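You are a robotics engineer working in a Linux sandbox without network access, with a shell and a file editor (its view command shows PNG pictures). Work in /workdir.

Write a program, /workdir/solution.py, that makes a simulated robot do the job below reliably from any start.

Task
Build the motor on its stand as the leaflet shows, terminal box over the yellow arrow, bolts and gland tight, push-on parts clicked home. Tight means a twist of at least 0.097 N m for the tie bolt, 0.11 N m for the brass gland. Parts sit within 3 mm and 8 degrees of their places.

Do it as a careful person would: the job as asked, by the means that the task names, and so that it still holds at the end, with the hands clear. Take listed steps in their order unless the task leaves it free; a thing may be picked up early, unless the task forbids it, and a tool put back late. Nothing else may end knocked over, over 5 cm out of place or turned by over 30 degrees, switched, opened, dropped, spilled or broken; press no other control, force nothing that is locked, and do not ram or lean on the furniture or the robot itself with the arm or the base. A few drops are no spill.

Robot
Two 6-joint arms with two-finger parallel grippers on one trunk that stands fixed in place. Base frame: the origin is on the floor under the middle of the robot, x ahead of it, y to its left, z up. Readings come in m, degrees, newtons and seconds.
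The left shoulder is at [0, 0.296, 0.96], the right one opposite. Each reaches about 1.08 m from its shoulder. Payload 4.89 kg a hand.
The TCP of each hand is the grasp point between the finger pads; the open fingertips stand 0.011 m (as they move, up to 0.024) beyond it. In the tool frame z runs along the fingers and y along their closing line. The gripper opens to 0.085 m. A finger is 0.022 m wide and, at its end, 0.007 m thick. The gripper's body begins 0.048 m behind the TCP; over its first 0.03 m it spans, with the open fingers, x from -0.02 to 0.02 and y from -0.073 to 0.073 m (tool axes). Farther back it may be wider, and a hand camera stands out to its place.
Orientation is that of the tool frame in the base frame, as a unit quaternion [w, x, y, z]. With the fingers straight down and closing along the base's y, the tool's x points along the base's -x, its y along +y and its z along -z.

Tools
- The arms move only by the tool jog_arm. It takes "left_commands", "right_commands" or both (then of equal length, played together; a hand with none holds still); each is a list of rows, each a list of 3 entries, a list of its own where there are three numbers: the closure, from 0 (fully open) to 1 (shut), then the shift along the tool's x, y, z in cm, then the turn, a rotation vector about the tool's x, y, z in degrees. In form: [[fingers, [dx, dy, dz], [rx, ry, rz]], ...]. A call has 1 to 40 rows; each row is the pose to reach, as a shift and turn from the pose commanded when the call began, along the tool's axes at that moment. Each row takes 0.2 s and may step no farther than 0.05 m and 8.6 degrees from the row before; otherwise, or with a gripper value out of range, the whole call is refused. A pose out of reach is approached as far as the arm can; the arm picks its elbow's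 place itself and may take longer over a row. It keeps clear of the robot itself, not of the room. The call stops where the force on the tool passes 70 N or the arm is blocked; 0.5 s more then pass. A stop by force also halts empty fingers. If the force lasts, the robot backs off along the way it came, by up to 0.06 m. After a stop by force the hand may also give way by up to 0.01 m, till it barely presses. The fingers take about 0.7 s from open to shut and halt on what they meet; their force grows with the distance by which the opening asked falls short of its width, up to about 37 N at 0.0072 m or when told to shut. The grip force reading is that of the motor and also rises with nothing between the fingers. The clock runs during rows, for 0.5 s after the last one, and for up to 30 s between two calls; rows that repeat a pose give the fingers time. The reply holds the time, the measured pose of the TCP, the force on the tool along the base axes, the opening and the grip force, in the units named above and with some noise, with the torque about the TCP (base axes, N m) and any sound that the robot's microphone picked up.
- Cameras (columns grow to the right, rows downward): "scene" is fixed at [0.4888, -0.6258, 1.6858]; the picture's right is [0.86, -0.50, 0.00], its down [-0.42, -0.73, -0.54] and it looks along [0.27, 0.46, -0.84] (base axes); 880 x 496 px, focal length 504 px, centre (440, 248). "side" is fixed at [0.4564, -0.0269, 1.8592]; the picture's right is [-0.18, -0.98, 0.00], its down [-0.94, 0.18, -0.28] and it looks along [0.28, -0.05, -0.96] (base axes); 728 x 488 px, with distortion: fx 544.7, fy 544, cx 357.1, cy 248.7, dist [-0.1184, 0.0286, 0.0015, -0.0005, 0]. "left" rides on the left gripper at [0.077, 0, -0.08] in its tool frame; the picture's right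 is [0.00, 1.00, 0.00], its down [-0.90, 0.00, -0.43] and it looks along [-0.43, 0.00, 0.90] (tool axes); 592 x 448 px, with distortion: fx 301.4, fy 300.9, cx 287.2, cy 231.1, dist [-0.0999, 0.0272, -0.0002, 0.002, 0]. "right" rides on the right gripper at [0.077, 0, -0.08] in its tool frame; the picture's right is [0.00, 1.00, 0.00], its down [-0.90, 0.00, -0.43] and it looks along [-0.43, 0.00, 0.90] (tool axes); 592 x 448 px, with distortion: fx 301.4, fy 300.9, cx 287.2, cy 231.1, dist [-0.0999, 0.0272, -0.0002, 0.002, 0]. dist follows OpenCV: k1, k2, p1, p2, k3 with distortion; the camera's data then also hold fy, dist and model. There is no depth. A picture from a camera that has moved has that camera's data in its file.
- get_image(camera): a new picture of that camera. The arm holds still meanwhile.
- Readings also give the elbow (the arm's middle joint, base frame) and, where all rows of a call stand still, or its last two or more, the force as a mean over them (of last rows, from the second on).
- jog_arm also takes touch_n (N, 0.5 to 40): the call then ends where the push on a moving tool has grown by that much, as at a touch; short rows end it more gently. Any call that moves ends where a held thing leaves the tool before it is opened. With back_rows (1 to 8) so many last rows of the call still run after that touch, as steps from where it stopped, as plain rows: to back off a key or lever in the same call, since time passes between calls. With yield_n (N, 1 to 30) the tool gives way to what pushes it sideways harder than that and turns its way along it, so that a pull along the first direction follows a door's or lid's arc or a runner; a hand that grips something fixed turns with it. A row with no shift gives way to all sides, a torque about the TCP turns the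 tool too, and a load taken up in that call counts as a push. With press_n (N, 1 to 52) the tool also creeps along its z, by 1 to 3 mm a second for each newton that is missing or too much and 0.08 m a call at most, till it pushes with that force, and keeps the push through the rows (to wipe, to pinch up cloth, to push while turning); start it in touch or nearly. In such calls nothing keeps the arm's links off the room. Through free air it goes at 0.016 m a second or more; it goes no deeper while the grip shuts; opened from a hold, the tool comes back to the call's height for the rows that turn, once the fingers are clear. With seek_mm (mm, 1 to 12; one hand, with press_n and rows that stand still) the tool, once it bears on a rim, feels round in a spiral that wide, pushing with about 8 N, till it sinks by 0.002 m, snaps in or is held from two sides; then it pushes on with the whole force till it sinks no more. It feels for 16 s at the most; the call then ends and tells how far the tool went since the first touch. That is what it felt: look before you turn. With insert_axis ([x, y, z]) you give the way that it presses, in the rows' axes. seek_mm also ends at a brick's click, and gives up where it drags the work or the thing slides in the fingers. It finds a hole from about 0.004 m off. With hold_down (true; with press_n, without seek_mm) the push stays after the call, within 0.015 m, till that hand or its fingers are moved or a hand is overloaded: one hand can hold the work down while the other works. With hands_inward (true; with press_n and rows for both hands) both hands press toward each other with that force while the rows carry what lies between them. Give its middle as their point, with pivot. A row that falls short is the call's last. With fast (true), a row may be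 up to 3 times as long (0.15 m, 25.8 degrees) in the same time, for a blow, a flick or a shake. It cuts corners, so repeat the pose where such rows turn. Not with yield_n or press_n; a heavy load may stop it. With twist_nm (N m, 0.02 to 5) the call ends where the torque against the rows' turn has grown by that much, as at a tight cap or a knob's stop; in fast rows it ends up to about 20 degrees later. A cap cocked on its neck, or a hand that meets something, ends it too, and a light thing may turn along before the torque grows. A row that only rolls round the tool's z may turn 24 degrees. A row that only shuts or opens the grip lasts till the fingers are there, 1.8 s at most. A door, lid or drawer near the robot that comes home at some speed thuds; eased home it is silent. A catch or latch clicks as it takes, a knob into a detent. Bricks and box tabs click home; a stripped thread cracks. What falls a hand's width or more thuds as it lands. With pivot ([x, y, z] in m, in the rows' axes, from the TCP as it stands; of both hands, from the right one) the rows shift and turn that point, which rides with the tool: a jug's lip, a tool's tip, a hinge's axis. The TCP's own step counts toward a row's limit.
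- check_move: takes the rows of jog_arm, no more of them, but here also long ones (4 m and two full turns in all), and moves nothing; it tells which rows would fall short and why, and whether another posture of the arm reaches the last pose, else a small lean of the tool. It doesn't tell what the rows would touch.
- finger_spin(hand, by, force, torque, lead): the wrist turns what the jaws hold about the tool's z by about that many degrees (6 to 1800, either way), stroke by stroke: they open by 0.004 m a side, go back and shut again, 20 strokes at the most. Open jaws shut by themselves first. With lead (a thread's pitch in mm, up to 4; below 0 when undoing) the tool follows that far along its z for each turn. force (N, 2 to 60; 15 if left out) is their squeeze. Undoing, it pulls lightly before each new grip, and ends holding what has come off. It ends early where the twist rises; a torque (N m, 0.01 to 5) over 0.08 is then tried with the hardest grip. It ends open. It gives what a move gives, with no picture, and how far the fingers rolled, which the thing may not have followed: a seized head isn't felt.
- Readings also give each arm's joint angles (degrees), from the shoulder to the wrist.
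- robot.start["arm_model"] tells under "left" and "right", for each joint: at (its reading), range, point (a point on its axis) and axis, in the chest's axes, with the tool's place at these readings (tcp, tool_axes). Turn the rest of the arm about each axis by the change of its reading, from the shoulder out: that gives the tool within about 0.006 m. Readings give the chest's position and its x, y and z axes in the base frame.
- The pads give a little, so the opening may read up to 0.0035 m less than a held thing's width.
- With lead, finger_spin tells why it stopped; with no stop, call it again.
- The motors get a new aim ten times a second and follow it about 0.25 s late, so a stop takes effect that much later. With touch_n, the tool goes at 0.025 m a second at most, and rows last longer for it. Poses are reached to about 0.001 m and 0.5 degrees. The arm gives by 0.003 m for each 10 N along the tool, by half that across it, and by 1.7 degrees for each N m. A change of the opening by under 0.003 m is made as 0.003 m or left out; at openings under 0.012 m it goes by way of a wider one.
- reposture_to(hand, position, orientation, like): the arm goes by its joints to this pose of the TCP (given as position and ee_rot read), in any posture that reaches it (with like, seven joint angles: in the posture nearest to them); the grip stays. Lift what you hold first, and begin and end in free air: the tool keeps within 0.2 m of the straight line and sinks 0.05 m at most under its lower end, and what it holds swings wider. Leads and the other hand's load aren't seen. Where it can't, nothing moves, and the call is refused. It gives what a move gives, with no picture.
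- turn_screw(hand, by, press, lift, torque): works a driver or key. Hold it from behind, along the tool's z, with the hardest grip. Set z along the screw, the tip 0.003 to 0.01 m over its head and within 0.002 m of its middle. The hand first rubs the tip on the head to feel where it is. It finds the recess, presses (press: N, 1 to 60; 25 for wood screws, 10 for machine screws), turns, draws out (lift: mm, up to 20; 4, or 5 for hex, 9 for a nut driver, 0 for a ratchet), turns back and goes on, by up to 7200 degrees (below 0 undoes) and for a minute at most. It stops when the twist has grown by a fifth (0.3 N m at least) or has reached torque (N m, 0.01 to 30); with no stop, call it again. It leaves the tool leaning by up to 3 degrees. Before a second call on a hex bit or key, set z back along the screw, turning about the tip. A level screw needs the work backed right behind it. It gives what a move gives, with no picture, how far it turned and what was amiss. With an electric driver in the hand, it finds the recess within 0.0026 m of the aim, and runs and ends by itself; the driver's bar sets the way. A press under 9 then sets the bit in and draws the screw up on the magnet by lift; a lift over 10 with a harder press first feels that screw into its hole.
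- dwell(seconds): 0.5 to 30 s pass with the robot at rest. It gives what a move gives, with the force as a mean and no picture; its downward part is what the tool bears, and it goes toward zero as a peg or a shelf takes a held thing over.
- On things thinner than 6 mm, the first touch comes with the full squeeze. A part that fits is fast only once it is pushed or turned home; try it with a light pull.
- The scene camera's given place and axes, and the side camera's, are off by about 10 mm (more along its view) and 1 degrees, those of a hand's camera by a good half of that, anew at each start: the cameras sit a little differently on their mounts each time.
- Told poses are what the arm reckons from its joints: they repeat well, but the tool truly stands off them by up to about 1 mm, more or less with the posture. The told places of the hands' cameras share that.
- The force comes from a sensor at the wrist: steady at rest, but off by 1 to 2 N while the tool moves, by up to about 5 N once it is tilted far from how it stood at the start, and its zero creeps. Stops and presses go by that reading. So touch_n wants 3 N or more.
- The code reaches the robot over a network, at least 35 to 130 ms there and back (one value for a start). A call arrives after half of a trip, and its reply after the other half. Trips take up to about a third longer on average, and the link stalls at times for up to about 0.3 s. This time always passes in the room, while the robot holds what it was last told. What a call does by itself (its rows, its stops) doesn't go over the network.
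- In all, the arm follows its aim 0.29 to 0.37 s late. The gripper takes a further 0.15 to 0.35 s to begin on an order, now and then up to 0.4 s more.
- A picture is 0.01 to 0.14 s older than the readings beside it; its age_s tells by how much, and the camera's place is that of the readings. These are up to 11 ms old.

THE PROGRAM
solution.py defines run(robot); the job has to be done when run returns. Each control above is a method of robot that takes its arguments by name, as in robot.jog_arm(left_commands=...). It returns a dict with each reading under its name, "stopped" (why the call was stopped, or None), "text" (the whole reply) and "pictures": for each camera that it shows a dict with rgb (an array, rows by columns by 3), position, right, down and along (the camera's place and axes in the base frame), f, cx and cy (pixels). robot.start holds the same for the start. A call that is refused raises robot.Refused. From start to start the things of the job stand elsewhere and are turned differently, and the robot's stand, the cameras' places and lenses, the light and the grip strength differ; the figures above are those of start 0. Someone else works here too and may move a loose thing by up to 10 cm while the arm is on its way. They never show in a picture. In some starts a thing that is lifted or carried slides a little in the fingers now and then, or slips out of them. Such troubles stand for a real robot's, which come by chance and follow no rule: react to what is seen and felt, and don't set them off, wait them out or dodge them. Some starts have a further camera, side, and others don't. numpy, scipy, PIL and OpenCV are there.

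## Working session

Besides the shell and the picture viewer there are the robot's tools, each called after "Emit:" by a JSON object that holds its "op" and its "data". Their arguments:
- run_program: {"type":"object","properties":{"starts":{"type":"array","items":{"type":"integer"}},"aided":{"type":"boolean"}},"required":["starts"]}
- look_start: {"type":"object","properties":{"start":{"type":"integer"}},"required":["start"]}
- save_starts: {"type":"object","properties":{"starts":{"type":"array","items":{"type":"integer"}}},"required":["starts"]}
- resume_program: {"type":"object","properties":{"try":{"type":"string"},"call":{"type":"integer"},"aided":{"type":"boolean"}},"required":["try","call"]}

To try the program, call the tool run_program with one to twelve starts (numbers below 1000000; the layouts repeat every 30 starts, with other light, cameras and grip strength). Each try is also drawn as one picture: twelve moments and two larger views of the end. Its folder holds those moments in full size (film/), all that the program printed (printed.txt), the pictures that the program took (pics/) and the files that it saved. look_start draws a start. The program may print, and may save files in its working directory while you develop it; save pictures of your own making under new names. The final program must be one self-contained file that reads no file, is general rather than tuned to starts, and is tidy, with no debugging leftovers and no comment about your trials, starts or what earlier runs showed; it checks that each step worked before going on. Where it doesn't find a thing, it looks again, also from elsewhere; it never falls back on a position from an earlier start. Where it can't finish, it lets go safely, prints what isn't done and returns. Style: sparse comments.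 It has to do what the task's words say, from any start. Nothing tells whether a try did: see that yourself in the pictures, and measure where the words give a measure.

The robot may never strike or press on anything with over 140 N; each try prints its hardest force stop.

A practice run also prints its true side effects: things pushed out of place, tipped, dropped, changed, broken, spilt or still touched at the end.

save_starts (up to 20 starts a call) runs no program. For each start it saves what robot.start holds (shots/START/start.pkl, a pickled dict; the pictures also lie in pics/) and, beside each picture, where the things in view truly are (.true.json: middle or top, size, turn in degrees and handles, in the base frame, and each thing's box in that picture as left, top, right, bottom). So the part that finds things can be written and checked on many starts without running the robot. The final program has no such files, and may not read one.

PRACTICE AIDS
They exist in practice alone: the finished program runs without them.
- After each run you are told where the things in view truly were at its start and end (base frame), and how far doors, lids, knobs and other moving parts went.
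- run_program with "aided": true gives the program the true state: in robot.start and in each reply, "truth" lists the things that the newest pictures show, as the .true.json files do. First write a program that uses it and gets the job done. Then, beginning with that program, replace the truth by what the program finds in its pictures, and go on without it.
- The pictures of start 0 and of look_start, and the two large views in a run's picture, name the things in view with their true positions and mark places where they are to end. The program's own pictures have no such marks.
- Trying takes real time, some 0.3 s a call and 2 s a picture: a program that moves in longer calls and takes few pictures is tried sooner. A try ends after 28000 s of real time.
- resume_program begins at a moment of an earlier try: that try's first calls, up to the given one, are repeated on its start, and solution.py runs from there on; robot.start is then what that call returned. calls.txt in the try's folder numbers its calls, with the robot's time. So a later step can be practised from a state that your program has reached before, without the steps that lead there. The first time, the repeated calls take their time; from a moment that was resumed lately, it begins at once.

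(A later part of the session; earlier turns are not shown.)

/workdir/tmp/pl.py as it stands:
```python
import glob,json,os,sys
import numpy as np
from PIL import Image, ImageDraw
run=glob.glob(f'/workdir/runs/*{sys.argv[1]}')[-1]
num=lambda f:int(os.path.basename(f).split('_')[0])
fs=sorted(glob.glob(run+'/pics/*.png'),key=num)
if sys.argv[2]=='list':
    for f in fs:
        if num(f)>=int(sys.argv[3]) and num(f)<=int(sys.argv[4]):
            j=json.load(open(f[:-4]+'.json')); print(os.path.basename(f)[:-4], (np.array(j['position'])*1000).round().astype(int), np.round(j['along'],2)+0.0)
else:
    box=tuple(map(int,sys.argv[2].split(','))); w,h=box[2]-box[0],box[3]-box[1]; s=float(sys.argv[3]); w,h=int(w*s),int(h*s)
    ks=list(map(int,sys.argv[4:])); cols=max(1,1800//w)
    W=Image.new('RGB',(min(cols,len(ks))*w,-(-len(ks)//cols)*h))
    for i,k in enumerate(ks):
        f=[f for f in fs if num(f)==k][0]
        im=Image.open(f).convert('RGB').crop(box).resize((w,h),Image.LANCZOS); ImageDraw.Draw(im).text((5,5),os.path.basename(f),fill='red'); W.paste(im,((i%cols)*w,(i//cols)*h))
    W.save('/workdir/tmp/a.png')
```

```bash
cd /workdir && python tmp/pl.py 046_start1150 170,130,410,370 1.25 1781 1789 1799 1810 1815 1824 1826 1830 1837 1843 1852 1860 1872 1883 1894 1897 1899 1908 1910 1916 1938 1945 1949 1961; cat dev/seal.py; for r in 031_start100 031_start104 033_start1004 034_start1026 030_start180; do echo == $r; grep -E "TROUBLE the seal|seated seal|plan seal" runs/$r/log.txt | cut -c1-170; done
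```

```text
def real_run(robot):
    b = Builder(robot)
    b.survey()
    for step in STEPS[:7]:
        if b.things['stator'].loose: b.persist(b.clear_stand)
        b.persist(b.install, step)
    note('DONE', 7)
    seal = b.things['seal']
    for k in range(4):
        note('ASKED', k)
        seal.loose = True
        b.persist(b.set_aside, seal)
        b.persist(b.install, STEPS[15])
== 031_start100
   # plan seal right 13.4 lean 0 width 22 8.0 8.0 direct [ 744. -280.  725.]
   # plan seal right 13.4 lean 0 width 22 8.0 8.0 direct [ 744. -280.  725.]
   # plan seal right 19.41 lean 0 width 22 8.0 8.0 relay [650. 124. 725.]
   # plan seal right 19.41 lean 0 width 22 8.0 8.0 relay [650. 124. 725.]
   # plan seal left 6.01 lean 0 width 22 8.0 8.0 direct [820.8 200.1 869. ]
   # plan seal left 6.01 lean 0 width 22 8.0 8.0 direct [820.8 200.1 869. ]
   # seated seal 1.17 [-1.6  1.2 39.9] pics 89,90 est-true [ 0.2  0.2 -0.1] tilt 17.9/22 yaw 1.5/-58.0 true [819. 201. 913.] [179. 197.]
   # seated seal 1.11 [-1.7  1.2 40. ] pics 91,92,93 est-true [ 0.1  0.2 -0. ] tilt 19.9/22 yaw 1.8/-58.0 true [819. 201. 913.] [179. 197.]
   # TROUBLE the seal is not in its place 
   # seated seal 1.18 [-1.5  1.1 39.6] pics 94,95 est-true [ 0.3  0.2 -0.4] tilt 20.0/22 yaw 1.6/-58.0 true [819. 201. 913.] [179. 197.]
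   # seated seal 1.06 [-1.8  1.1 40.2] pics 96,97,98 est-true [0.1 0.2 0.2] tilt 21.1/22 yaw 2.4/-58.0 true [819. 201. 913.] [179. 197.]
   # plan seal left 6.18 lean 21 width 22 8.0 8.0 direct [820.8 200.1 871. ]
   # plan seal left 6.28 lean 22 width 22 8.0 8.0 direct [820.8 200.1 871. ]
   # seated seal 1.16 [-1.  -0.1  0.1] pics 104,105 est-true [-0.2 -0.   0.1] tilt 0.2/0 yaw -0.2/-19.0 true [820. 200. 873.] [144. 152.]
   # plan seal left 14.01 lean 0 width 22 8.0 8.0 direct [650. 124. 725.]
   # plan seal left 14.01 lean 0 width 22 8.0 8.0 direct [650. 124. 725.]
   # plan seal left 6.07 lean 0 width 22 8.0 8.0 direct [820.8 200.1 869. ]
   # plan seal left 6.07 lean 0 width 22 8.0 8.0 direct [820.8 200.1 869. ]
   # seated seal 1.02 [-2.8  0.6 40.9] pics 115,116 est-true [0.1 0.7 0.9] tilt 3.3/25 yaw -30.1/-84.0 true [818. 200. 913.] [178. 198.]
   # seated seal 1.16 [-2.4  0.3 40.1] pics 117,118,119 est-true [0.5 0.4 0.1] tilt 24.3/25 yaw -32.3/-84.0 true [818. 200. 913.] [178. 198.]
   # TROUBLE the seal is not in its place 
   # seated seal 1.21 [-2.2  0.5 39.5] pics 120,121 est-true [ 0.7  0.6 -0.5] tilt 23.8/25 yaw -31.7/-84.0 true [818. 200. 913.] [178. 198.]
   # seated seal 1.14 [-2.4  0.4 39.9] pics 122,123,124 est-true [ 0.5  0.5 -0.1] tilt 24.1/25 yaw -31.3/-84.0 true [818. 200. 913.] [178. 198.]
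   # plan seal left 6.69 lean 24 width 22 8.0 8.0 direct [820.8 200.1 871. ]
   # plan seal left 7.08 lean 26 width 22 8.0 8.0 direct [820.8 200.1 871. ]
   # seated seal 1.16 [-0.8 -0.2  0.1] pics 130,131 est-true [ 0.1 -0.1  0.1] tilt 0.2/0 yaw -30.2/-104.0 true [820. 200. 873.] [144. 152.]
   # plan seal left 14.03 lean 0 width 22 8.0 8.0 direct [650. 124. 725.]
   # plan seal left 14.03 lean 0 width 22 8.0 8.0 direct [650. 124. 725.]
   # plan seal left 6.1 lean 0 width 22 8.0 8.0 direct [820.8 200.1 869. ]
   # plan seal left 6.1 lean 0 width 22 8.0 8.0 direct [820.8 200.1 869. ]
   # seated seal 0.78 [ 0.3  0.4 43.3] pics 141,142 est-true [0.1 0.5 3.3] tilt 2.9/23 yaw 29.9/-16.0 true [821. 200. 913.] [179. 197.]
   # seated seal 1.06 [ 0.3  0.4 40. ] pics 143,144,145 est-true [0.2 0.4 0. ] tilt 22.1/23 yaw 31.9/-16.0 true [821. 200. 913.] [179. 197.]
   # TROUBLE the seal is not in its place 
   # seated seal 0.63 [ 0.4  0.2 39. ] pics 146,147 est-true [ 0.3  0.2 -1. ] tilt 10.0/23 yaw 31.2/-16.0 true [821. 200. 913.] [179. 197.]
   # seated seal 0.7 [ 0.4  0.2 38.9] pics 148,149,150 est-true [ 0.3  0.3 -1.1] tilt 9.5/23 yaw 30.3/-16.0 true [821. 200. 913.] [179. 197.]
   # plan seal left 4.82 lean 10 width 22 8.0 8.0 direct [820.8 200.1 871. ]
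   # plan seal left 7.43 lean 7 width 22 8.0 8.0 direct [820.8 200.1 873.5]
   # plan seal left 7.43 lean 7 width 22 8.0 8.0 direct [820.8 200.1 873.5]
   # seated seal 1.08 [-0.5  0.3 -0.1] pics 161,162 est-true [ 0.4  0.4 -0.1] tilt 0.7/0 yaw 44.8/20.0 true [820. 200. 873.] [144. 152.]
   # plan seal left 14.06 lean 0 width 22 8.0 8.0 direct [650. 124. 725.]
   # plan seal left 14.06 lean 0 width 22 8.0 8.0 direct [650. 124. 725.]
   # plan seal left 6.29 lean 0 width 22 8.0 8.0 direct [820.8 200.1 869. ]
   # plan seal left 6.29 lean 0 width 22 8.0 8.0 direct [820.8 200.1 869. ]
   # seated seal 1.1 [-0.8  0.3  0.1] pics 172,173 est-true [0.  0.4 0.1] tilt 0.2/0 yaw -60.2/-135.0 true [820. 200. 873.] [144. 152.]
== 031_start104
   # plan seal right 13.4 lean 0 width 22 8.0 8.0 direct [ 734. -330.  725.]
   # plan seal right 13.4 lean 0 width 22 8.0 8.0 direct [ 734. -330.  725.]
   # plan seal right 19.71 lean 0 width 22 8.0 8.0 relay [682.  54. 725.]
   # plan seal right 19.71 lean 0 width 22 8.0 8.0 relay [682.  54. 725.]
   # plan seal left 6.3 lean 0 width 22 8.0 8.0 direct [870.6 149.5 869. ]
   # plan seal left 6.3 lean 0 width 22 8.0 8.0 direct [870.6 149.5 869. ]
   # seated seal 1.14 [-0.6 -0.8 39.2] pics 90,91 est-true [-0.  -0.4 -0.9] tilt 20.1/20 yaw -13.6/-29.0 true [870. 149. 913.] [179. 196.]
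   # seated seal 1.15 [-0.9 -0.8 39.5] pics 92,93,94 est-true [-0.3 -0.3 -0.5] tilt 20.9/20 yaw -13.4/-29.0 true [870. 149. 913.] [179. 196.]
   # TROUBLE the seal is not in its place 
   # seated seal 1.17 [-0.6 -0.6 39.2] pics 95,96 est-true [-0.  -0.2 -0.8] tilt 20.1/20 yaw -13.9/-29.0 true [870. 149. 913.] [179. 196.]
   # seated seal 1.14 [-0.9 -0.7 39.6] pics 97,98,99 est-true [-0.3 -0.3 -0.4] tilt 20.6/20 yaw -13.9/-29.0 true [870. 149. 913.] [179. 196.]
   # plan seal left 7.42 lean 21 width 22 8.0 8.0 direct [870.6 149.5 871. ]
   # plan seal left 7.77 lean 21 width 22 8.0 8.0 direct [870.6 149.5 871. ]
   # seated seal 1.02 [-0.5  0.1 -0.7] pics 105,106 est-true [ 0.1 -0.4 -0.7] tilt 0.5/0 yaw -14.7/53.0 true [870. 150. 873.] [144. 152.]
   # plan seal left 14.29 lean 0 width 22 8.0 8.0 direct [846. 338. 725.]
   # plan seal left 14.28 lean 0 width 22 8.0 8.0 direct [846. 338. 725.]
   # plan seal left 6.32 lean 0 width 22 8.0 8.0 direct [870.6 149.5 869. ]
   # plan seal left 6.32 lean 0 width 22 8.0 8.0 direct [870.6 149.5 869. ]
   # seated seal 1.16 [-0.3 -0.  38.6] pics 116,117 est-true [ 0.3  0.4 -0.4] tilt 13.8/14 yaw 16.0/81.0 true [870. 149. 912.] [179. 195.]
   # seated seal 1.14 [-0.5 -0.  38.8] pics 118,119,120 est-true [ 0.1  0.5 -0.2] tilt 14.8/14 yaw 16.2/81.0 true [870. 149. 912.] [179. 195.]
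   # TROUBLE the seal is not in its place 
   # seated seal 1.15 [ 0.1 -0.1 38.1] pics 121,122 est-true [ 0.7  0.3 -0.9] tilt 14.3/14 yaw 16.4/81.0 true [870. 149. 912.] [179. 195.]
   # seated seal 1.13 [-0.5 -0.1 38.8] pics 123,124,125 est-true [ 0.1  0.3 -0.2] tilt 15.0/14 yaw 16.1/81.0 true [870. 149. 912.] [179. 195.]
   # plan seal left 7.42 lean 0 width 22 8.0 8.0 direct [870.6 149.5 873.5]
   # plan seal left 7.41 lean 0 width 22 8.0 8.0 direct [870.6 149.5 873.5]
   # seated seal 1.09 [-0.4  0.6 -0.5] pics 131,132 est-true [ 0.2  0.1 -0.5] tilt 0.3/0 yaw 15.4/143.0 true [870. 150. 873.] [144. 152.]
   # plan seal left 14.31 lean 0 width 22 8.0 8.0 direct [846. 338. 725.]
   # plan seal left 14.3 lean 0 width 22 8.0 8.0 direct [846. 338. 725.]
   # plan seal left 6.38 lean 0 width 22 8.0 8.0 direct [870.6 149.5 869. ]
   # plan seal left 6.38 lean 0 width 22 8.0 8.0 direct [870.6 149.5 869. ]
   # seated seal 1.02 [-0.6 -0.1 -0.1] pics 142,143 est-true [ 0.   0.4 -0.1] tilt 0.3/0 yaw -44.7/54.0 true [870. 149. 873.] [144. 152.]
   # plan seal left 14.34 lean 0 width 22 8.0 8.0 direct [846. 338. 725.]
   # plan seal left 14.34 lean 0 width 22 8.0 8.0 direct [846. 338. 725.]
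   # plan seal left 6.48 lean 0 width 22 8.0 8.0 direct [870.6 149.5 869. ]
   # plan seal left 6.48 lean 0 width 22 8.0 8.0 direct [870.6 149.5 869. ]
   # seated seal 1.13 [-0.6  0.4 -0.5] pics 153,154 est-true [ 0.  -0.1 -0.5] tilt 0.1/0 yaw 45.3/166.0 true [870. 150. 873.] [144. 152.]
== 033_start1004
   # plan seal left 5.19 lean 0 width 22 8.0 8.0 direct [870.4 150.1 871. ]
   # plan seal left 5.64 lean 16 width 22 8.0 8.0 direct [870.4 150.1 871. ]
   # TROUBLE the seal sits badly in the fingers 
   # plan seal left 6.28 lean 0 width 22 8.0 8.0 direct [870.4 150.1 869. ]
   # plan seal left 6.28 lean 0 width 22 8.0 8.0 direct [870.4 150.1 869. ]
   # seated seal 1.15 [-0.1 -1.7 38.7] pics 157,158 no truth
   # seated seal 1.1 [-0.6 -1.5 39.6] pics 159,160,161 no truth
   # TROUBLE the seal is not in its place 
   # seated seal 1.2 [-0.2 -1.9 39. ] pics 162,163 no truth
   # seated seal 1.15 [-0.5 -1.8 39.4] pics 164,165,166 no truth
   # plan seal left 7.43 lean 21 width 22 8.0 8.0 direct [870.4 150.1 871. ]
   # plan seal left 6.97 lean 20 width 22 8.0 8.0 direct [870.4 150.1 871. ]
   # seated seal 1.13 [-0.5 -1.  -0.8] pics 172,173 no truth
== 034_start1026
   # plan seal left 5.44 lean 0 width 22 8.0 8.0 direct [820.5  99.5 871. ]
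   # plan seal left 5.4 lean 0 width 22 8.0 8.0 direct [820.5  99.5 871. ]
   # TROUBLE the seal slipped out of the fingers 
   # plan seal left 6.12 lean 0 width 22 8.0 8.0 direct [820.5  99.5 869. ]
   # plan seal left 6.12 lean 0 width 22 8.0 8.0 direct [820.5  99.5 869. ]
   # seated seal 0.72 [ 1.8 -0.5 37.7] pics 161,162 no truth
   # seated seal 0.69 [ 1.8 -0.5 38.4] pics 163,164,165 no truth
   # TROUBLE the seal is not in its place 
   # seated seal 0.56 [-1.6 -0.7 45.5] pics 166,167 no truth
   # seated seal 0.6 [ 1.6 -0.5 38.4] pics 168,169,170 no truth
   # plan seal left 10.8 lean 8 width 22 8.0 8.0 direct [820.5  99.5 876. ]
   # plan seal left 10.68 lean 8 width 22 8.0 8.0 direct [820.5  99.5 876. ]
   # seated seal 1.07 [-0.1 -0.5 -0.4] pics 179,180 no truth
== 030_start180
   # plan seal right 13.4 lean 0 width 22 8.0 8.0 direct [ 794. -466.  725.]
   # plan seal right 13.4 lean 0 width 22 8.0 8.0 direct [ 794. -466.  725.]
   # plan seal right 5.4 lean 0 width 22 8.0 8.0 direct [ 674.6 -330.1  747. ]
   # plan seal right 5.4 lean 0 width 22 8.0 8.0 direct [ 674.6 -330.1  747. ]
   # plan seal right 14.25 lean 11 width 22 8.0 8.0 direct [ 794. -466.  725.]
   # plan seal right 13.4 lean 0 width 22 8.0 8.0 direct [ 794. -466.  725.]
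   # plan seal right 13.4 lean 0 width 22 8.0 8.0 direct [ 794. -466.  725.]
   # plan seal right 9.76 lean 0 width 22 4.0 8.0 direct [ 674.6 -330.1  747. ]
   # plan seal right 9.76 lean 0 width 22 4.0 8.0 direct [ 674.6 -330.1  747. ]
   # TROUBLE the seal slipped out of the fingers
   # plan seal right 13.52 lean 0 width 22 8.0 8.0 direct [ 794. -466.  725.]
   # plan seal right 13.52 lean 0 width 22 8.0 8.0 direct [ 794. -466.  725.]
   # plan seal right 5.61 lean 0 width 22 8.0 8.0 direct [ 674.6 -330.1  747. ]
   # plan seal right 5.61 lean 0 width 22 8.0 8.0 direct [ 674.6 -330.1  747. ]
   # plan seal right 13.42 lean 0 width 22 8.0 8.0 direct [ 794. -466.  725.]
   # plan seal right 16.84 lean 12 width 22 8.0 8.0 direct [ 794. -466.  725.]
   # plan seal right 13.4 lean 0 width 22 8.0 8.0 direct [ 794. -466.  725.]
   # plan seal right 5.46 lean 0 width 22 8.0 8.0 direct [ 674.6 -330.1  747. ]
   # plan seal right 5.46 lean 0 width 22 8.0 8.0 direct [ 674.6 -330.1  747. ]
   # TROUBLE the seal sits badly in the fingers
   # plan seal right 20.05 lean 16 width 22 8.0 8.0 direct [656.8  98.9 736. ]
   # plan seal right 14.73 lean 18 width 22 8.0 8.0 direct [654.  96. 725.]
```

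View /workdir/tmp/a.png

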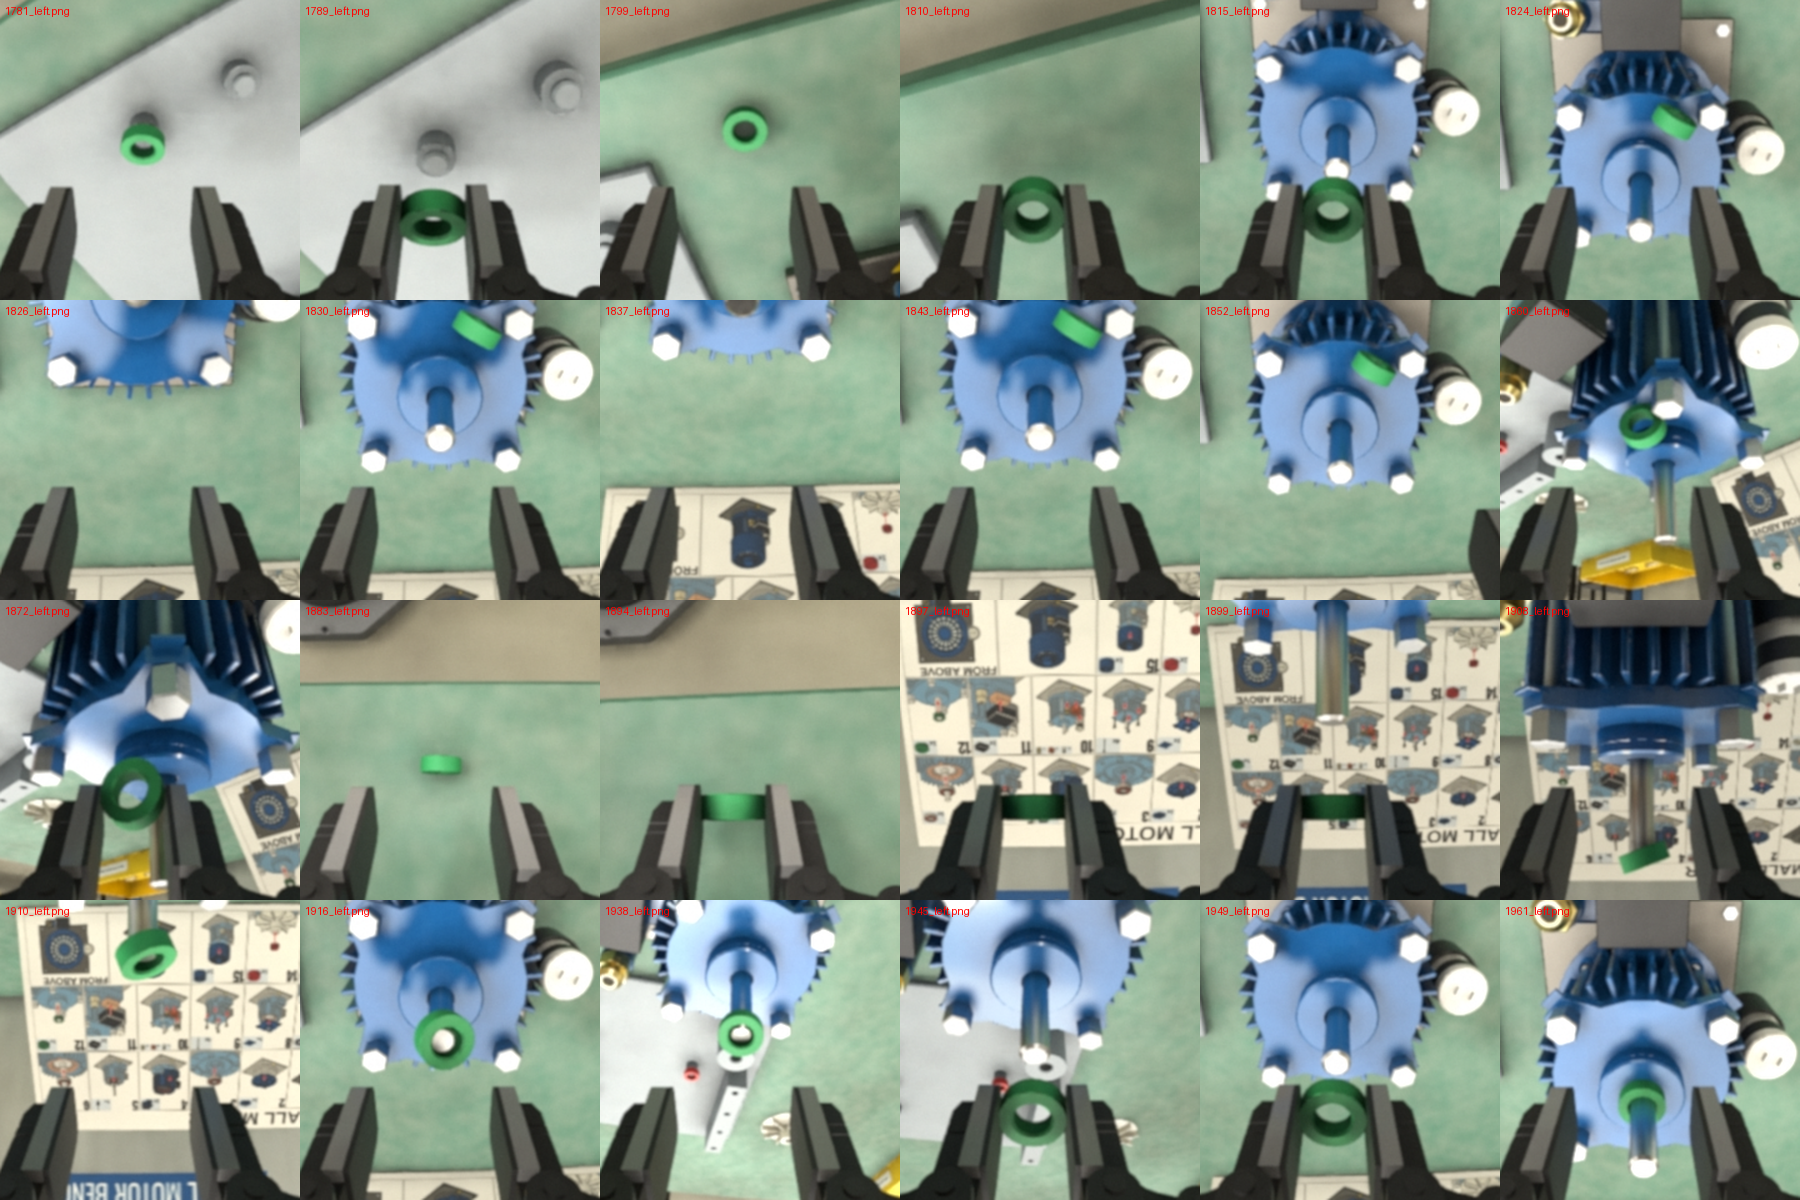

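```bash
cd /workdir && for r in runs/028_start151 runs/029_start168 runs/029_start171 runs/030_start180 runs/031_start100; do echo == $r; grep -n -E "rubber|lightly|mouth\.\"\"\"" $r/solution.py; done; awk '/plan seal/{f=1} f' runs/029_start168/log.txt | grep -v -E "image|# held|# axis|tidied|confirm" | sed -E 's/  +/ /g; s/jog_arm //; s/, .insert_axis.: \[[^]]*\]//; s/ true \[[^]]*\]//' | cut -c1-170 | head -120
```

```text
== runs/028_start151
1772:        """Sets fingertips lightly on top of the thing. Returns the hand and a function for the height of the thing's foot."""
== runs/029_start168
1795:        """Sets fingertips lightly on top of the thing. Returns the hand and a function for the height of the thing's foot."""
== runs/029_start171
1795:        """Sets fingertips lightly on top of the thing. Returns the hand and a function for the height of the thing's foot."""
== runs/030_start180
1813:        """Sets fingertips lightly on top of the thing. Returns the hand and a function for the height of the thing's foot."""
== runs/031_start100
1617:                # With no pin in it the rubber squashes, so it is held lightly.
1693:        """Lowers the load into or over the guide till it is at the pose. A lightly held one is only brought to the mouth."""
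1818:        """Sets fingertips lightly on top of the thing. Returns the hand and a function for the height of the thing's foot."""
 # plan seal left 4.42 lean 0 width 22 8.0 8.0 direct [820.5 200.6 871. ]
931 2085s l 13 p [ 740.7 -165.2 882.9] F [-0.7 0.1 0.1] o 38.1 g 0 
933 2088s l 6 p [ 672.3 -125.3 839.7] F [-0.9 -0.4 -0.1] o 37.7 g 0 
 # plan seal left 4.42 lean 0 width 22 8.0 8.0 direct [820.5 200.6 871. ]
935 2091s l 5 p [ 685.4 -136.4 801.2] F [-0.8 0.1 -0.4] o 37.7 g 0 
936 2093s l 9 p [ 685.7 -136. 801.5] F [-0.7 -0.2 0.4] o 37.7 g 0 
937 2097s l 14 {'touch_n': 7} p [ 684.6 -135.5 771.7] F [-1. -0.3 0.6] o 37.7 g 0 
938 2098s l 1 p [ 684.6 -135.6 771.7] F [-0.8 -0.4 0.5] o 21.8 g 28 
939 2100s l 2 p [ 684.7 -135.6 771.7] F [-1.1 -0.3 0.5] o 21.8 g 27 
940 2101s l 6 p [ 684.9 -135.5 796. ] F [-1.1 -0.4 0.3] o 21.8 g 28 
 # grip seal 1.13 turned 0.22 [ 0.4 -0.4 0.1] pics 288 est-true [ 0.8 -1.1 -0.6] tilt 0.3/4 yaw -30.0/-90.0 [46. 56.]
942 2103s l 14 p [755.9 -20.9 857.6] F [-1. -0.3 -0.3] o 0.0 g 23 row 5 (left hand): the held thing left the tool; the commanded pose is now the measured one 
 # TROUBLE the seal slipped out of the fingers 
943 2109s l 22 p [ 449.3 620. 1030.3] F [-1.1 -0.4 -0.4] o 0.0 g 23 
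944 2114s r 19 p [718.3 -27.3 967.9] F [-1. -0.4 0.6] o 85.1 g 0 
945 2116s r 2 p [723.1 -16.2 965.9] F [-0.6 -1. 0.7] o 85.1 g 0 
947 2121s r 19 p [748.3 -16.1 967.5] F [-0.4 -0.5 0.5] o 85.1 g 0 
948 2122s r 2 p [748.2 -16. 968.7] F [-0.7 -1.3 0.7] o 85.1 g 0 
950 2127s r 19 p [714.8 -30.9 964.5] F [-0.2 -1.6 0.8] o 85.1 g 0 
951 2128s r 2 p [714. -31.4 964.5] F [-0.5 -0.8 0.6] o 85.1 g 0 
 # search seal 1.35 pics 289,290,291 est-true [-0.6 0.7 0.3] tilt 5.7/0 yaw 0.3/-83.0 [10. 18.]
 # plan seal left 6.01 lean 0 width 22 8.0 8.0 direct [820.5 200.6 869. ]
953 2135s r 19 p [ 455.4 -611. 1030.2] F [-0.6 0.2 0.4] o 85.1 g 0 
954 2136s r 2 p [ 450.4 -619.2 1030.2] F [-0.7 0.1 0.8] o 85.1 g 0 
955 2142s l 24 p [ 767.9 -108.7 871.6] F [-0.7 -0.1 0.3] o 38.1 g 0 
957 2144s l 6 p [703. -69.6 829.2] F [-0.5 -0.8 -0.2] o 38.1 g 0 
 # plan seal left 6.01 lean 0 width 22 8.0 8.0 direct [820.5 200.6 869. ]
959 2148s l 5 p [714.9 -81.4 791.6] F [-0.5 -0.3 0.1] o 38.1 g 0 
960 2150s l 9 p [714.5 -81.3 791.6] F [-0.9 -0.7 -0.7] o 38.1 g 0 
961 2154s l 14 {'touch_n': 7} p [714.6 -81.6 760.1] F [-0.4 -0.5 -0.1] o 38.1 g 0 
962 2155s l 1 p [714.6 -81.6 760.3] F [-0.2 -0.2 0.3] o 15.2 g 28 
963 2156s l 2 p [714.6 -81.6 760.3] F [-0.2 -0.2 0.2] o 15.2 g 28 
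964 2158s l 1 p [714.4 -82. 759.7] F [-0.2 -0.2 0.2] o 38.1 g 0 
965 2159s l 2 p [714.4 -82. 759.7] F [-0.3 -0.1 0.2] o 38.1 g 0 
966 2161s l 7 p [714.2 -81.8 800.1] F [-0.8 0. -0.6] o 38.1 g 0 
 # TROUBLE the fingers did not close on the seal 
 # plan seal left 6.05 lean 0 width 22 8.0 8.0 direct [820.5 200.6 869. ]
967 2164s l 8 p [776.8 -78.6 873. ] F [-1. -0.4 -0.2] o 38.1 g 0 
969 2167s l 6 p [699.1 -78.2 829.5] F [-0.4 -0.4 -0.2] o 38.1 g 0 
 # plan seal left 6.05 lean 0 width 22 8.0 8.0 direct [820.5 200.6 869. ]
971 2170s l 5 p [715. -81.9 791.2] F [-0.7 -0.4 0.5] o 38.1 g 0 
972 2173s l 9 p [714.8 -82.3 791.3] F [-0.4 -0.3 -0.3] o 38.1 g 0 
973 2176s l 14 {'touch_n': 7} p [713.8 -81.7 760.3] F [-0.8 -0.3 0.4] o 38.1 g 0 
974 2178s l 1 p [714. -81.7 761. ] F [-0.8 0. 2.3] o 15.2 g 28 
975 2179s l 2 p [714. -81.7 761. ] F [-0.7 0.1 2.7] o 15.2 g 28 
976 2180s l 1 p [714. -81.7 760.9] F [-0.7 -0.3 0.3] o 38.5 g 0 
977 2182s l 2 p [714. -81.7 761. ] F [-0.8 -0.2 0.6] o 38.5 g 0 
978 2184s l 7 p [714.3 -80.7 800.9] F [-0.6 -0.5 -0.3] o 38.5 g 0 
 # TROUBLE the fingers did not close on the seal 
 # plan seal left 6.16 lean 0 width 22 8.0 8.0 direct [820.5 200.6 869. ]
979 2187s l 8 p [767.2 -47.9 872.6] F [-0.7 -0.6 -0.2] o 38.5 g 0 
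981 2190s l 6 p [699. -86.4 829.5] F [-0.4 -0.4 0.3] o 38.5 g 0 
 # plan seal left 6.16 lean 0 width 22 8.0 8.0 direct [820.5 200.6 869. ]
983 2194s l 5 p [714.8 -82. 791.1] F [-0.8 -0.2 0.5] o 38.5 g 0 
984 2196s l 9 p [714.9 -81.8 791.2] F [-0.1 -0.3 -0.1] o 38.5 g 0 
985 2200s l 14 {'touch_n': 7} p [714.4 -81.5 760.6] F [-0.7 -0.6 0.1] o 38.5 g 0 
986 2201s l 1 p [714.5 -81.5 760.7] F [-0.6 -0.9 0.2] o 15.2 g 28 
987 2202s l 2 p [714.5 -81.5 760.7] F [-0.6 -0.8 0.4] o 15.2 g 28 
988 2203s l 1 p [714.5 -81.4 760.7] F [-0.6 -0.8 0. ] o 38.1 g 0 
989 2204s l 2 p [714.5 -81.4 760.7] F [-0.6 -0.8 0.1] o 38.1 g 0 
990 2206s l 7 p [714.4 -81.4 800.7] F [-0.6 -0.5 -0.4] o 38.1 g 0 
 # TROUBLE the fingers did not close on the seal 
 # GAVE UP seal
 # DONE 16
 # saved 990
 # plan fan right 7.92 lean 22 width 24 8.0 8.0 direct [820.5 200.6 878. ]
991 2212s l 23 p [ 451.5 619.7 1032.1] F [-0.7 -0.6 -0.3] o 38.1 g 0 
992 2218s r 23 p [987.1 -63.4 896. ] F [-0.4 -0.6 1.3] o 40.0 g 0 
994 2220s r 6 p [950.1 -72.6 825.7] F [-0.6 -0.8 1.2] o 40.0 g 0 
 # plan fan right 7.94 lean 22 width 24 8.0 8.0 direct [820.5 200.6 878. ]
996 2223s r 5 p [975. -71.4 797.6] F [-0.7 -0.4 1. ] o 40.0 g 0 
997 2225s r 9 p [975.5 -70.7 798.9] F [-1.5 -0.2 1.8] o 40.0 g 0 
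998 2229s r 14 {'touch_n': 7} p [975.6 -70.4 767.6] F [-1.5 0.1 1.6] o 40.0 g 0 
999 2231s r 1 p [975.6 -70.5 767.6] F [-0.8 0.1 1.7] o 23.7 g 27 
1000 2232s r 2 p [975.6 -70.5 767.6] F [-0.8 0.2 1.8] o 23.7 g 27 
1001 2234s r 6 p [975.8 -70.4 792.8] F [-1.2 -0.5 0.4] o 23.7 g 28 
 # grip fan 0.94 turned 0.71 [-0.3 0. -0.4] pics 300 no truth
1003 2237s r 13 p [803.1 194.1 989.4] F [-1.7 0. 1.3] o 35.5 g 0 heard: thud
 # DROP fan from [983.3 -68.3 749.8] []
 # TROUBLE the fan slipped out of the fingers 
1004 2243s r 26 p [ 450.7 -620.3 1030. ] F [-0.5 -0.3 0.9] o 0.0 g 23 heard: thud, thud
1005 2248s l 17 p [772.1 201.9 957.5] F [-1. -0.2 -0.2] o 38.1 g 0 
1007 2250s l 6 p [869.3 204.5 996.8] F [-1. -0.7 0. ] o 38.1 g 0 
 # seated fan -0.12 [-1.8 -1.1 2.7] pics 301,302 no truth
1009 2255s l 19 p [807.3 192.8 988.2] F [-0.3 -0.7 0.3] o 38.1 g 0 
1010 2256s l 2 p [805.1 193.4 987.7] F [-0.9 -0.6 -0.3] o 38.1 g 0 
1012 2261s l 19 p [827.1 203.5 989.6] F [-1. -0.7 0.3] o 38.1 g 0 
1013 2262s l 2 p [826.9 204. 988.2] F [-0.6 -1. 0. ] o 38.1 g 0 
1015 2266s l 19 p [800.1 205. 987.4] F [-0.9 -0.3 0. ] o 38.1 g 0 
1016 2268s l 2 p [799.5 204.5 987.2] F [-0.7 -0.4 0. ] o 38.1 g 0 
 # seated fan -0.15 [-1.6 -1.2 2.1] pics 303,304,305 no truth
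1018 2273s l 18 p [788.1 207.1 978. ] F [ 0. -0.2 -0.2] o 84.7 g 0 
1019 2277s l 17 p [777. 210.2 969. ] F [-1.2 -0.6 0. ] o 84.7 g 0 
1020 2278s l 3 p [775.1 209.9 969.6] F [-0.9 -0.5 0.2] o 84.7 g 0 
1022 2283s l 19 p [793.7 202.3 970.1] F [-0.1 0.1 0. ] o 84.7 g 0 
1023 2284s l 2 p [793.8 202.2 970.5] F [-0.2 -0.2 0.1] o 84.7 g 0 
1025 2289s l 21 p [769.3 185.2 967.2] F [-0.8 -0.3 0.2] o 84.7 g 0 
 # search fan 0 pics 306,307,308 NONE
 # search fan 0 pics 306,307,308 NONE
1027 2294s l 18 p [ 789.2 400.8 1005.5] F [-0.5 -0.7 0.2] o 84.7 g 0 
1028 2298s l 13 p [ 799.4 540.7 1029.6] F [-0.9 -0.8 0.2] o 84.7 g 0 
1030 2301s l 13 p [ 779.9 399.3 1030.2] F [-0.8 0.3 -0.1] o 84.7 g 0 
1032 2304s l 11 p [ 759.1 120.1 1029.5] F [-0.7 0. 0.2] o 84.7 g 0 
1034 2308s l 15 p [ 799.7 20.3 1029.8] F [-0.6 -0.4 -0.4] o 84.7 g 0 
1036 2312s l 13 p [ 900. 119.8 1029.9] F [-1.4 -0.6 0. ] o 84.7 g 0 
1038 2315s l 11 p [ 930.9 399.8 1030.3] F [-1.2 -0.9 -0.2] o 84.7 g 0 
1040 2319s l 18 p [ 574.8 562.5 1030.8] F [-0.4 -0.6 -0.4] o 84.7 g 0 
1041 2322s l 8 p [ 449.8 619.6 1029.9] F [-0.4 -0.6 0. ] o 84.7 g 0 
1042 2325s r 13 p [ 800.4 -539.6 1029.6] F [-0.5 -0.3 0.6] o 85.1 g 0 
1044 2329s r 14 p [ 780.7 -400.5 1030.8] F [ 0.1 -0.2 -0.1] o 85.1 g 0 
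1046 2332s r 11 p [ 760.2 -119.8 1031.3] F [-0.6 0.3 1. ] o 85.1 g 0 
1048 2336s r 15 p [ 799.8 -20.5 1028.6] F [-0.7 -0.6 1.5] o 85.1 g 0 
1050 2339s r 13 p [ 899.6 -120. 1030.1] F [-1. -1.2 0.3] o 85.1 g 0 
1052 2342s r 11 p [ 931.1 -400.1 1031. ] F [-1. -0.4 0.9] o 85.1 g 0 
 # search fan 0 pics 318,319,320 NONE
 # search fan 0 pics 318,319,320 NONE
1054 2350s r 18 p [ 574.9 -562.6 1030.4] F [-0.3 -0.3 1.1] o 85.1 g 0 
1055 2352s r 8 p [ 450. -619.5 1030.1] F [-0.2 -0.2 1. ] o 85.1 g 0 
1056 2356s l 14 p [ 880.1 579.4 1030.3] F [-1. -0.7 0.1] o 84.7 g 0 
1058 2359s l 12 p [ 901.9 280.6 1030.1] F [-1. -0.5 0.1] o 84.7 g 0 
```

```bash
cd /workdir; ls runs | grep -E '^03[01]'; for r in runs/030_start*; do echo == $r; awk '/plan seal/{f=1} f' $r/log.txt | grep -E "seek|press_n|# felt|# sought|# pressed|TROUBLE|seated|# grip" | sed -E 's/  +/ /g; s/jog_arm //; s/, .insert_axis.: \[[^]]*\]//; s/ true \[[^]]*\]//' | cut -c1-190 | head -22; done; ls runs/031_start100/*.pkl; grep -n "saved\|ASKED" runs/031_start10[04]/log.txt
```

```text
030_start180
031_start100
031_start104
== runs/030_start180
 # grip seal 1.03 turned 0.68 [ 0.3 0. -0.2] pics 15 est-true [ 0.5 -0.2 -0.2] tilt 0.7/2 yaw -11.4/-88.0 [47. 56.]
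 # grip seal 1.16 turned 0.68 [ 0.1 -0. -0.2] pics 16 est-true [ 0.8 -0.5 -0.7] tilt 0.8/2 yaw -14.7/-91.0 [25. 33.]
 # grip seal 0.5 turned 0.36 [ 0.1 -0.1 0.1] pics 19 est-true [ 0.3 -0.9 -0.1] tilt 0.3/0 yaw -15.3/-93.0 [25. 33.]
 # grip seal 0.41 turned 0.23 [ 0. -0.1 -0. ] pics 22 est-true [ 0.7 -1.3 0.1] tilt 0.2/1 yaw -11.2/-89.0 [52. 61.]
 # felt 3.52
67 148s r 7 {'press_n': 7} p [ 675.1 -330.8 776.1] F [-2.2 -0.9 5.6] o 14.0 g 44 
 # pressed 3.52
 # grip seal 0.49 turned 0.33 [ 0. -0.1 -0. ] pics 23 est-true [ 0.8 -1. -0.5] tilt 0.5/0 yaw -11.2/-88.0 [26. 34.]
69 165s r 5 {'press_n': 14, 'seek_mm': 3} p [ 672.4 -331.3 776. ] F [ 0.6 -6.5 10.4] o 14.0 g 44 the right tool went since the first touch: [-0.0028, -0.0005, 0.0]
 # sought 3.37
70 167s r 7 {'press_n': 7} p [ 671.6 -329.9 776. ] F [ 1.2 -1.6 8.1] o 14.0 g 44 
 # pressed 3.37
 # grip seal 0.55 turned 0.05 [-0.1 -0.1 -0.1] pics 24 est-true [ 0.5 -1.1 -0.7] tilt 0.4/1 yaw -11.9/-89.0 [26. 34.]
72 184s r 5 {'press_n': 14, 'seek_mm': 4} p [ 671.4 -329.5 775.9] F [-4.2 1.3 9.6] o 14.0 g 44 the right tool went since the first touch: [-0.0002, 0.0004, 0.0]
 # sought 3.21
73 186s r 7 {'press_n': 7} p [ 671.5 -329.5 775.9] F [-1.5 0.3 6.8] o 14.0 g 44 
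 # pressed 3.21
 # grip seal 0.48 turned 11.17 [ 6.1 -1.5 -6.9] pics 25 est-true [ 5.7 -3.1 -7.7] tilt 11.2/1 yaw -12.2/-89.0 [26. 34.]
 # TROUBLE the fingers did not close on the seal
 # grip seal 1.03 turned 0.26 [-0. 0.2 -0.2] pics 35 est-true [0.8 0.2 0.1] tilt 0.2/0 yaw 30.0/-141.0 [24. 32.]
 # grip seal 1.03 turned 1.14 [ 0.1 -0.5 -0.2] pics 38 est-true [ 1.3 -0.8 -0.1] tilt 1.4/0 yaw -11.3/178.0 [52. 60.]
 # TROUBLE the seal slipped out of the fingers
runs/031_start100/records.pkl
runs/031_start100/state281.pkl
runs/031_start100/log.txt:417:   # saved 281
runs/031_start100/log.txt:418:   # ASKED 0
runs/031_start100/log.txt:591:   # ASKED 1
runs/031_start100/log.txt:732:   # ASKED 2
runs/031_start100/log.txt:889:   # ASKED 3
runs/031_start104/log.txt:413:   # saved 282
runs/031_start104/log.txt:414:   # ASKED 0
runs/031_start104/log.txt:584:   # ASKED 1
runs/031_start104/log.txt:722:   # ASKED 2
runs/031_start104/log.txt:792:   # ASKED 3
```

```bash
cd /workdir && awk '/pics 35 /{f=1} f' runs/030_start180/log.txt | grep -v -E "image|# held|# axis|tidied|confirm" | sed -E 's/  +/ /g; s/jog_arm //; s/, .insert_axis.: \[[^]]*\]//; s/ true \[[^]]*\]//' | cut -c1-190 | head -34; echo; sed -n '485,560p' runs/031_start100/log.txt | grep -v -E "image|# held|# axis|tidied|confirm" | sed -E 's/  +/ /g; s/jog_arm //; s/, .insert_axis.: \[[^]]*\]//; s/ true \[[^]]*\]//' | cut -c1-190; cat dev/drop.py | head -40
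```

```text
 # grip seal 1.03 turned 0.26 [-0. 0.2 -0.2] pics 35 est-true [0.8 0.2 0.1] tilt 0.2/0 yaw 30.0/-141.0 [24. 32.]
115 266s r 9 p [ 742.8 -344.7 813.3] F [ 0.3 -0.2 0. ] o 20.5 g 2 
117 268s r 5 p [ 673.9 -330.4 803.5] F [0.5 0.6 0.4] o 20.5 g 2 
 # grip seal 1.03 turned 1.14 [ 0.1 -0.5 -0.2] pics 38 est-true [ 1.3 -0.8 -0.1] tilt 1.4/0 yaw -11.3/178.0 [52. 60.]
 # guide tray 0.79 884.5 [-0.7 -0.8 0. ] pics 37,38 no truth
119 270s r 9 p [ 673.8 -330.6 785.6] F [-0.4 -0.6 0.9] o 20.5 g 2 
120 273s r 9 p [ 672.8 -330.9 785.5] F [0.4 0.4 0.8] o 20.5 g 2 
121 275s r 9 p [ 673.6 -330.2 785.8] F [ 0. -0.1 1.1] o 20.5 g 2 
122 278s r 9 p [ 673.5 -331. 785.8] F [0.2 0. 0.7] o 20.5 g 2 
123 281s r 10 {'touch_n': 6} p [ 673.7 -330.7 774.3] F [-0.1 -0.7 0.7] o 20.8 g 3 row 10 (right hand): the held thing left the tool; the commanded pose is now the measured one 
 # TROUBLE the seal slipped out of the fingers
124 282s r 4 p [ 673.4 -330.7 786.2] F [-0.5 0.8 0.4] o 20.8 g 3 
125 287s r 19 p [ 645.2 -322.7 963.9] F [-0.1 0.3 1. ] o 85.3 g 0 
127 292s r 19 p [ 660. -324.7 965.3] F [0.8 0.3 1.3] o 85.3 g 0 
128 293s r 2 p [ 660.2 -326. 966.3] F [0.2 0.3 1. ] o 85.3 g 0 
130 297s r 19 p [ 634.8 -345.3 961.5] F [0.8 0.6 2.1] o 85.3 g 0 
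131 298s r 2 p [ 635.1 -346.7 962.8] F [ 0.7 -0.4 1. ] o 85.3 g 0 
 # search seal 1.36 pics 39,40,41 est-true [ 1.3 -0.2 -0.4] tilt 7.1/180 yaw -0.2/155.0 [10. 18.]
 # plan seal right 13.52 lean 0 width 22 8.0 8.0 direct [ 794. -466. 725.]
133 307s r 14 p [ 710.6 -308.8 868.1] F [-0.4 -0.1 0.5] o 38.1 g 0 
135 309s r 6 p [ 655.5 -363.5 824.6] F [0.7 0.5 0.6] o 38.1 g 0 
 # plan seal right 13.52 lean 0 width 22 8.0 8.0 direct [ 794. -466. 725.]
137 314s r 5 p [ 669.6 -356.1 791.1] F [-0.8 0.7 0.8] o 38.1 g 0 
138 317s r 9 p [ 669.5 -356.3 791.1] F [-0.5 0.2 0.9] o 38.1 g 0 
139 320s r 14 {'touch_n': 7} p [ 670. -356.2 760.5] F [0.3 0.8 1.2] o 38.1 g 0 
140 322s r 1 p [ 670. -356.2 760.9] F [0. 0.8 2.3] o 14.0 g 44 
141 323s r 2 p [ 670. -356.2 760.9] F [0.2 0.8 2.1] o 14.0 g 44 
142 324s r 1 p [ 670. -356.2 760.9] F [-0.1 0.7 1. ] o 37.5 g 0 
143 325s r 2 p [ 670. -356.2 760.9] F [0.1 0.8 0.7] o 37.5 g 0 
144 327s r 7 p [ 669.9 -356.2 800.2] F [ 0.1 0.5 -0.1] o 37.5 g 0 
 # TROUBLE the fingers did not close on the seal
 # ASKED 19.0
 # plan seal right 5.61 lean 0 width 22 8.0 8.0 direct [ 674.6 -330.1 747. ]
145 332s r 19 p [ 692. -414.4 867.6] F [0.3 0.5 0. ] o 37.5 g 0 

 # plan seal left 6.01 lean 0 width 22 8.0 8.0 direct [820.8 200.1 869. ]
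329 691s l 5 p [650.5 124.1 781.2] F [ 0.6 0.9 -0.4] o 38.0 g 0 
330 693s l 9 p [650.4 123.6 781.2] F [ 0.8 0.8 -0.2] o 38.0 g 0 
331 696s l 14 {'touch_n': 7} p [650.2 123.4 751.3] F [0.6 1.2 0. ] o 38.0 g 0 
332 698s l 1 p [650.3 123.4 751.3] F [ 1.4 0.7 -0.1] o 14.5 g 33 
333 699s l 2 p [650.3 123.4 751.3] F [ 1.2 0.6 -0.3] o 14.5 g 32 
334 700s l 1 p [650.3 123.4 751.3] F [ 1.4 0.5 -0.1] o 37.6 g 0 
335 702s l 2 p [650.3 123.4 751.3] F [ 1.5 0.5 -0.5] o 37.6 g 0 
336 703s l 1 p [650.3 123.4 751.3] F [ 1.2 0.5 -0.4] o 21.2 g 1 
337 704s l 2 p [650.3 123.4 751.3] F [ 1.5 0.3 -0.6] o 21.2 g 2 
338 706s l 6 p [650.7 124.3 775.9] F [ 1.1 0.3 -0.8] o 21.2 g 2 
 # grip seal 1.22 turned 0.19 [ 0.2 -0.1 -0.1] pics 86 est-true [ 0.8 0.3 -0.5] tilt 0.3/0 yaw -15.2/-72.0 [25. 33.]
340 708s l 4 p [650.1 124.3 805.7] F [ 1.5 0.1 -1. ] o 21.2 g 1 
341 710s l 11 p [891.4 199.3 974.3] F [ 1.2 0.6 -0.5] o 21.2 g 1 
343 712s l 5 p [820.3 200.2 963.8] F [ 1.2 0.1 -0.5] o 21.2 g 1 
 # grip seal 1.13 turned 1.03 [ 0.3 0. -0.1] pics 88 est-true [ 0.7 0.1 -0.7] tilt 1.0/0 yaw -0.2/-57.0 [213. 221.]
 # guide rotor 0.79 87.3 [-0.7 0.5 0. ] pics 87,88 est-true [0.1 0.6 0.1] tilt 0.0/0 yaw -0.2/101.0 [ 13. 188.]
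345 715s l 9 p [820.6 200.2 939.8] F [ 1.6 0.3 -1. ] o 21.2 g 1 
346 717s l 9 p [819.5 201.1 940.4] F [ 1.3 0.1 -0.6] o 21.2 g 1 
347 720s l 9 p [819.3 200.1 940.6] F [ 0.7 0. -0.9] o 20.8 g 1 
348 722s l 9 p [819.4 200.7 939.4] F [ 1.8 -0.7 -0.7] o 20.8 g 1 
349 723s l 1 p [819.4 200.7 939.4] F [ 1.8 -0.1 -1. ] o 38.0 g 0 
350 724s l 2 p [819.4 200.7 939.4] F [ 1.6 -0.3 -0.4] o 38.0 g 0 
351 726s l 6 p [819. 201. 969.2] F [ 1.5 0.5 -0.6] o 38.0 g 0 
352 728s l 5 p [788.5 197.7 925.7] F [ 1.6 0.7 -0.9] o 38.0 g 0 
354 730s l 4 p [788.2 197.8 942.7] F [ 0.8 0.8 -0.5] o 38.0 g 0 
355 732s l 6 p [887.1 198.4 949.2] F [ 1.9 0.2 -1. ] o 38.0 g 0 
 # seated seal 1.17 [-1.6 1.2 39.9] pics 89,90 est-true [ 0.2 0.2 -0.1] tilt 17.9/22 yaw 1.5/-58.0 [179. 197.]
357 736s l 19 p [802.5 192.2 961.3] F [ 0.9 0.4 -0.9] o 38.0 g 0 
358 738s l 2 p [801.8 192.5 961.2] F [ 1. -0.1 -0.7] o 38.0 g 0 
360 742s l 19 p [830.1 197.9 958.2] F [ 1.7 0.5 -0.6] o 38.0 g 0 
361 743s l 2 p [831. 198.1 958.6] F [ 0.8 0.5 -0.8] o 38.0 g 0 
363 748s l 19 p [805.9 209.7 962.2] F [ 1. 0.4 -0.4] o 38.0 g 0 
364 749s l 2 p [804.4 209.9 961.9] F [ 1.1 0. -0.6] o 38.0 g 0 
 # seated seal 1.11 [-1.7 1.2 40. ] pics 91,92,93 est-true [ 0.1 0.2 -0. ] tilt 19.9/22 yaw 1.8/-58.0 [179. 197.]
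 # TROUBLE the seal is not in its place 
366 754s l 21 p [780.7 198.1 949.5] F [ 1.6 0.6 -0.5] o 38.0 g 0 
368 756s l 6 p [874.7 197.5 959.2] F [ 1.5 0.4 -0.5] o 38.0 g 0 
 # seated seal 1.18 [-1.5 1.1 39.6] pics 94,95 est-true [ 0.3 0.2 -0.4] tilt 20.0/22 yaw 1.6/-58.0 [179. 197.]
370 762s l 21 p [801.5 192.4 954.8] F [ 1. 0.3 -0.9] o 38.0 g 0 
372 766s l 19 p [831.1 197.3 958.4] F [ 0.8 1. -0.7] o 38.0 g 0 
373 768s l 2 p [830.8 197.7 957.8] F [ 1.1 0.6 -0.1] o 38.0 g 0 
375 772s l 19 p [805.1 210.7 956.8] F [ 0.6 -0.3 0.3] o 38.0 g 0 
376 773s l 2 p [805. 209.9 956.1] F [ 1.7 0.2 -0.2] o 38.0 g 0 
 # seated seal 1.06 [-1.8 1.1 40.2] pics 96,97,98 est-true [0.1 0.2 0.2] tilt 21.1/22 yaw 2.4/-58.0 [179. 197.]
 # plan seal left 6.18 lean 21 width 22 8.0 8.0 direct [820.8 200.1 871. ]
378 780s l 18 p [ 831.9 191.6 1029.6] F [-0.2 -0.2 -0.8] o 38.0 g 0 
379 782s l 7 p [ 839. 185. 1051.2] F [ 0.8 -1. -1.1] o 38.0 g 0 
381 784s l 6 p [791. 216.4 982.1] F [ 0.6 -0.6 -0.1] o 38.0 g 0 
 # plan seal left 6.28 lean 22 width 22 8.0 8.0 direct [820.8 200.1 871. ]
383 787s l 5 p [813.4 205.6 961.4] F [ 0.3 -0.8 -0.4] o 38.0 g 0 
384 790s l 9 p [813.6 205.6 963.1] F [-0.1 -0.8 -0.1] o 38.0 g 0 
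385 793s l 14 {'touch_n': 7} p [812.7 205.6 931.9] F [ 0.3 -0.5 0.2] o 38.0 g 0 

# ---- fault injection: the fingers are opened in mid-carry
import zlib
TRIES = 4
def print(*a, file=None):
    if file or not a[0].startswith('Trouble'): __import__('builtins').print(*a, file=file)
FUSES = None
real_getattr = Spy.__getattr__
def tampered(self, name):
    call = real_getattr(self, name)
    if name != 'jog_arm': return call
    def jog(**k):
        global FUSES
        if FUSES is None:
            r = np.random.default_rng(zlib.crc32(self.start['pictures']['left']['rgb'].tobytes()) + 1)
            FUSES = {s.name: r.integers(5, 40) for s in STEPS if r.random() < (0.3 if s.name in (*BOLTS, 'flange', 'stator', 'shield', 'cowl', 'block') else 0.6)}
            self.note('FUSES', FUSES)
        key = 'right_commands' if 'right_commands' in k else 'left_commands'
        hand = BUILDER.hands[key[0] == 'r']
        if hand.load and hand.load.name in FUSES and len(k) == 1 and hand.closure > 0.99:
            rows = k[key]; FUSES[hand.load.name] -= len(rows)
            if FUSES[hand.load.name] < 0:
                n = len(rows) + FUSES.pop(hand.load.name)
                rows = (rows + [rows[-1]] * 4)[:min(n + 4, 40)]
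                c = float(np.interp(hand.width + 0.012, OPENINGS, CLOSURES))
                r = dict(call(**{key: [[c if i >= min(n, 36) else row[0], *row[1:]] for i, row in enumerate(rows)]}))
                self.note('DROP', hand.load.name, 'from', (hand.pose @ hand.grip)[:3, 3] / MM, [(np.array(t['centre']) / MM, t['tilt']) for t in self.truth if KINDS.get(t['name']) == hand.load.kind])
                r['stopped'] = 'the held thing left the tool'
                return r
        return call(**k)
    return jog
Spy.__getattr__ = tampered
Builder.tighten = lambda *a: None
real_persist = Builder.persist
def persist(self, action, *a):
    try: return real_persist(self, action, *a)
    except Trouble:
        if not a or not isinstance(a[0], Step) or a[0].name in ('flange', 'stator', 'rotor', 'shield'): raise
        note('GAVE UP', a[0].name); sys.stdout.write(f'GAVE UP {a[0].name}\n'); self.free_hands()
        t = self.things[a[0].name]; t.loose = False
```

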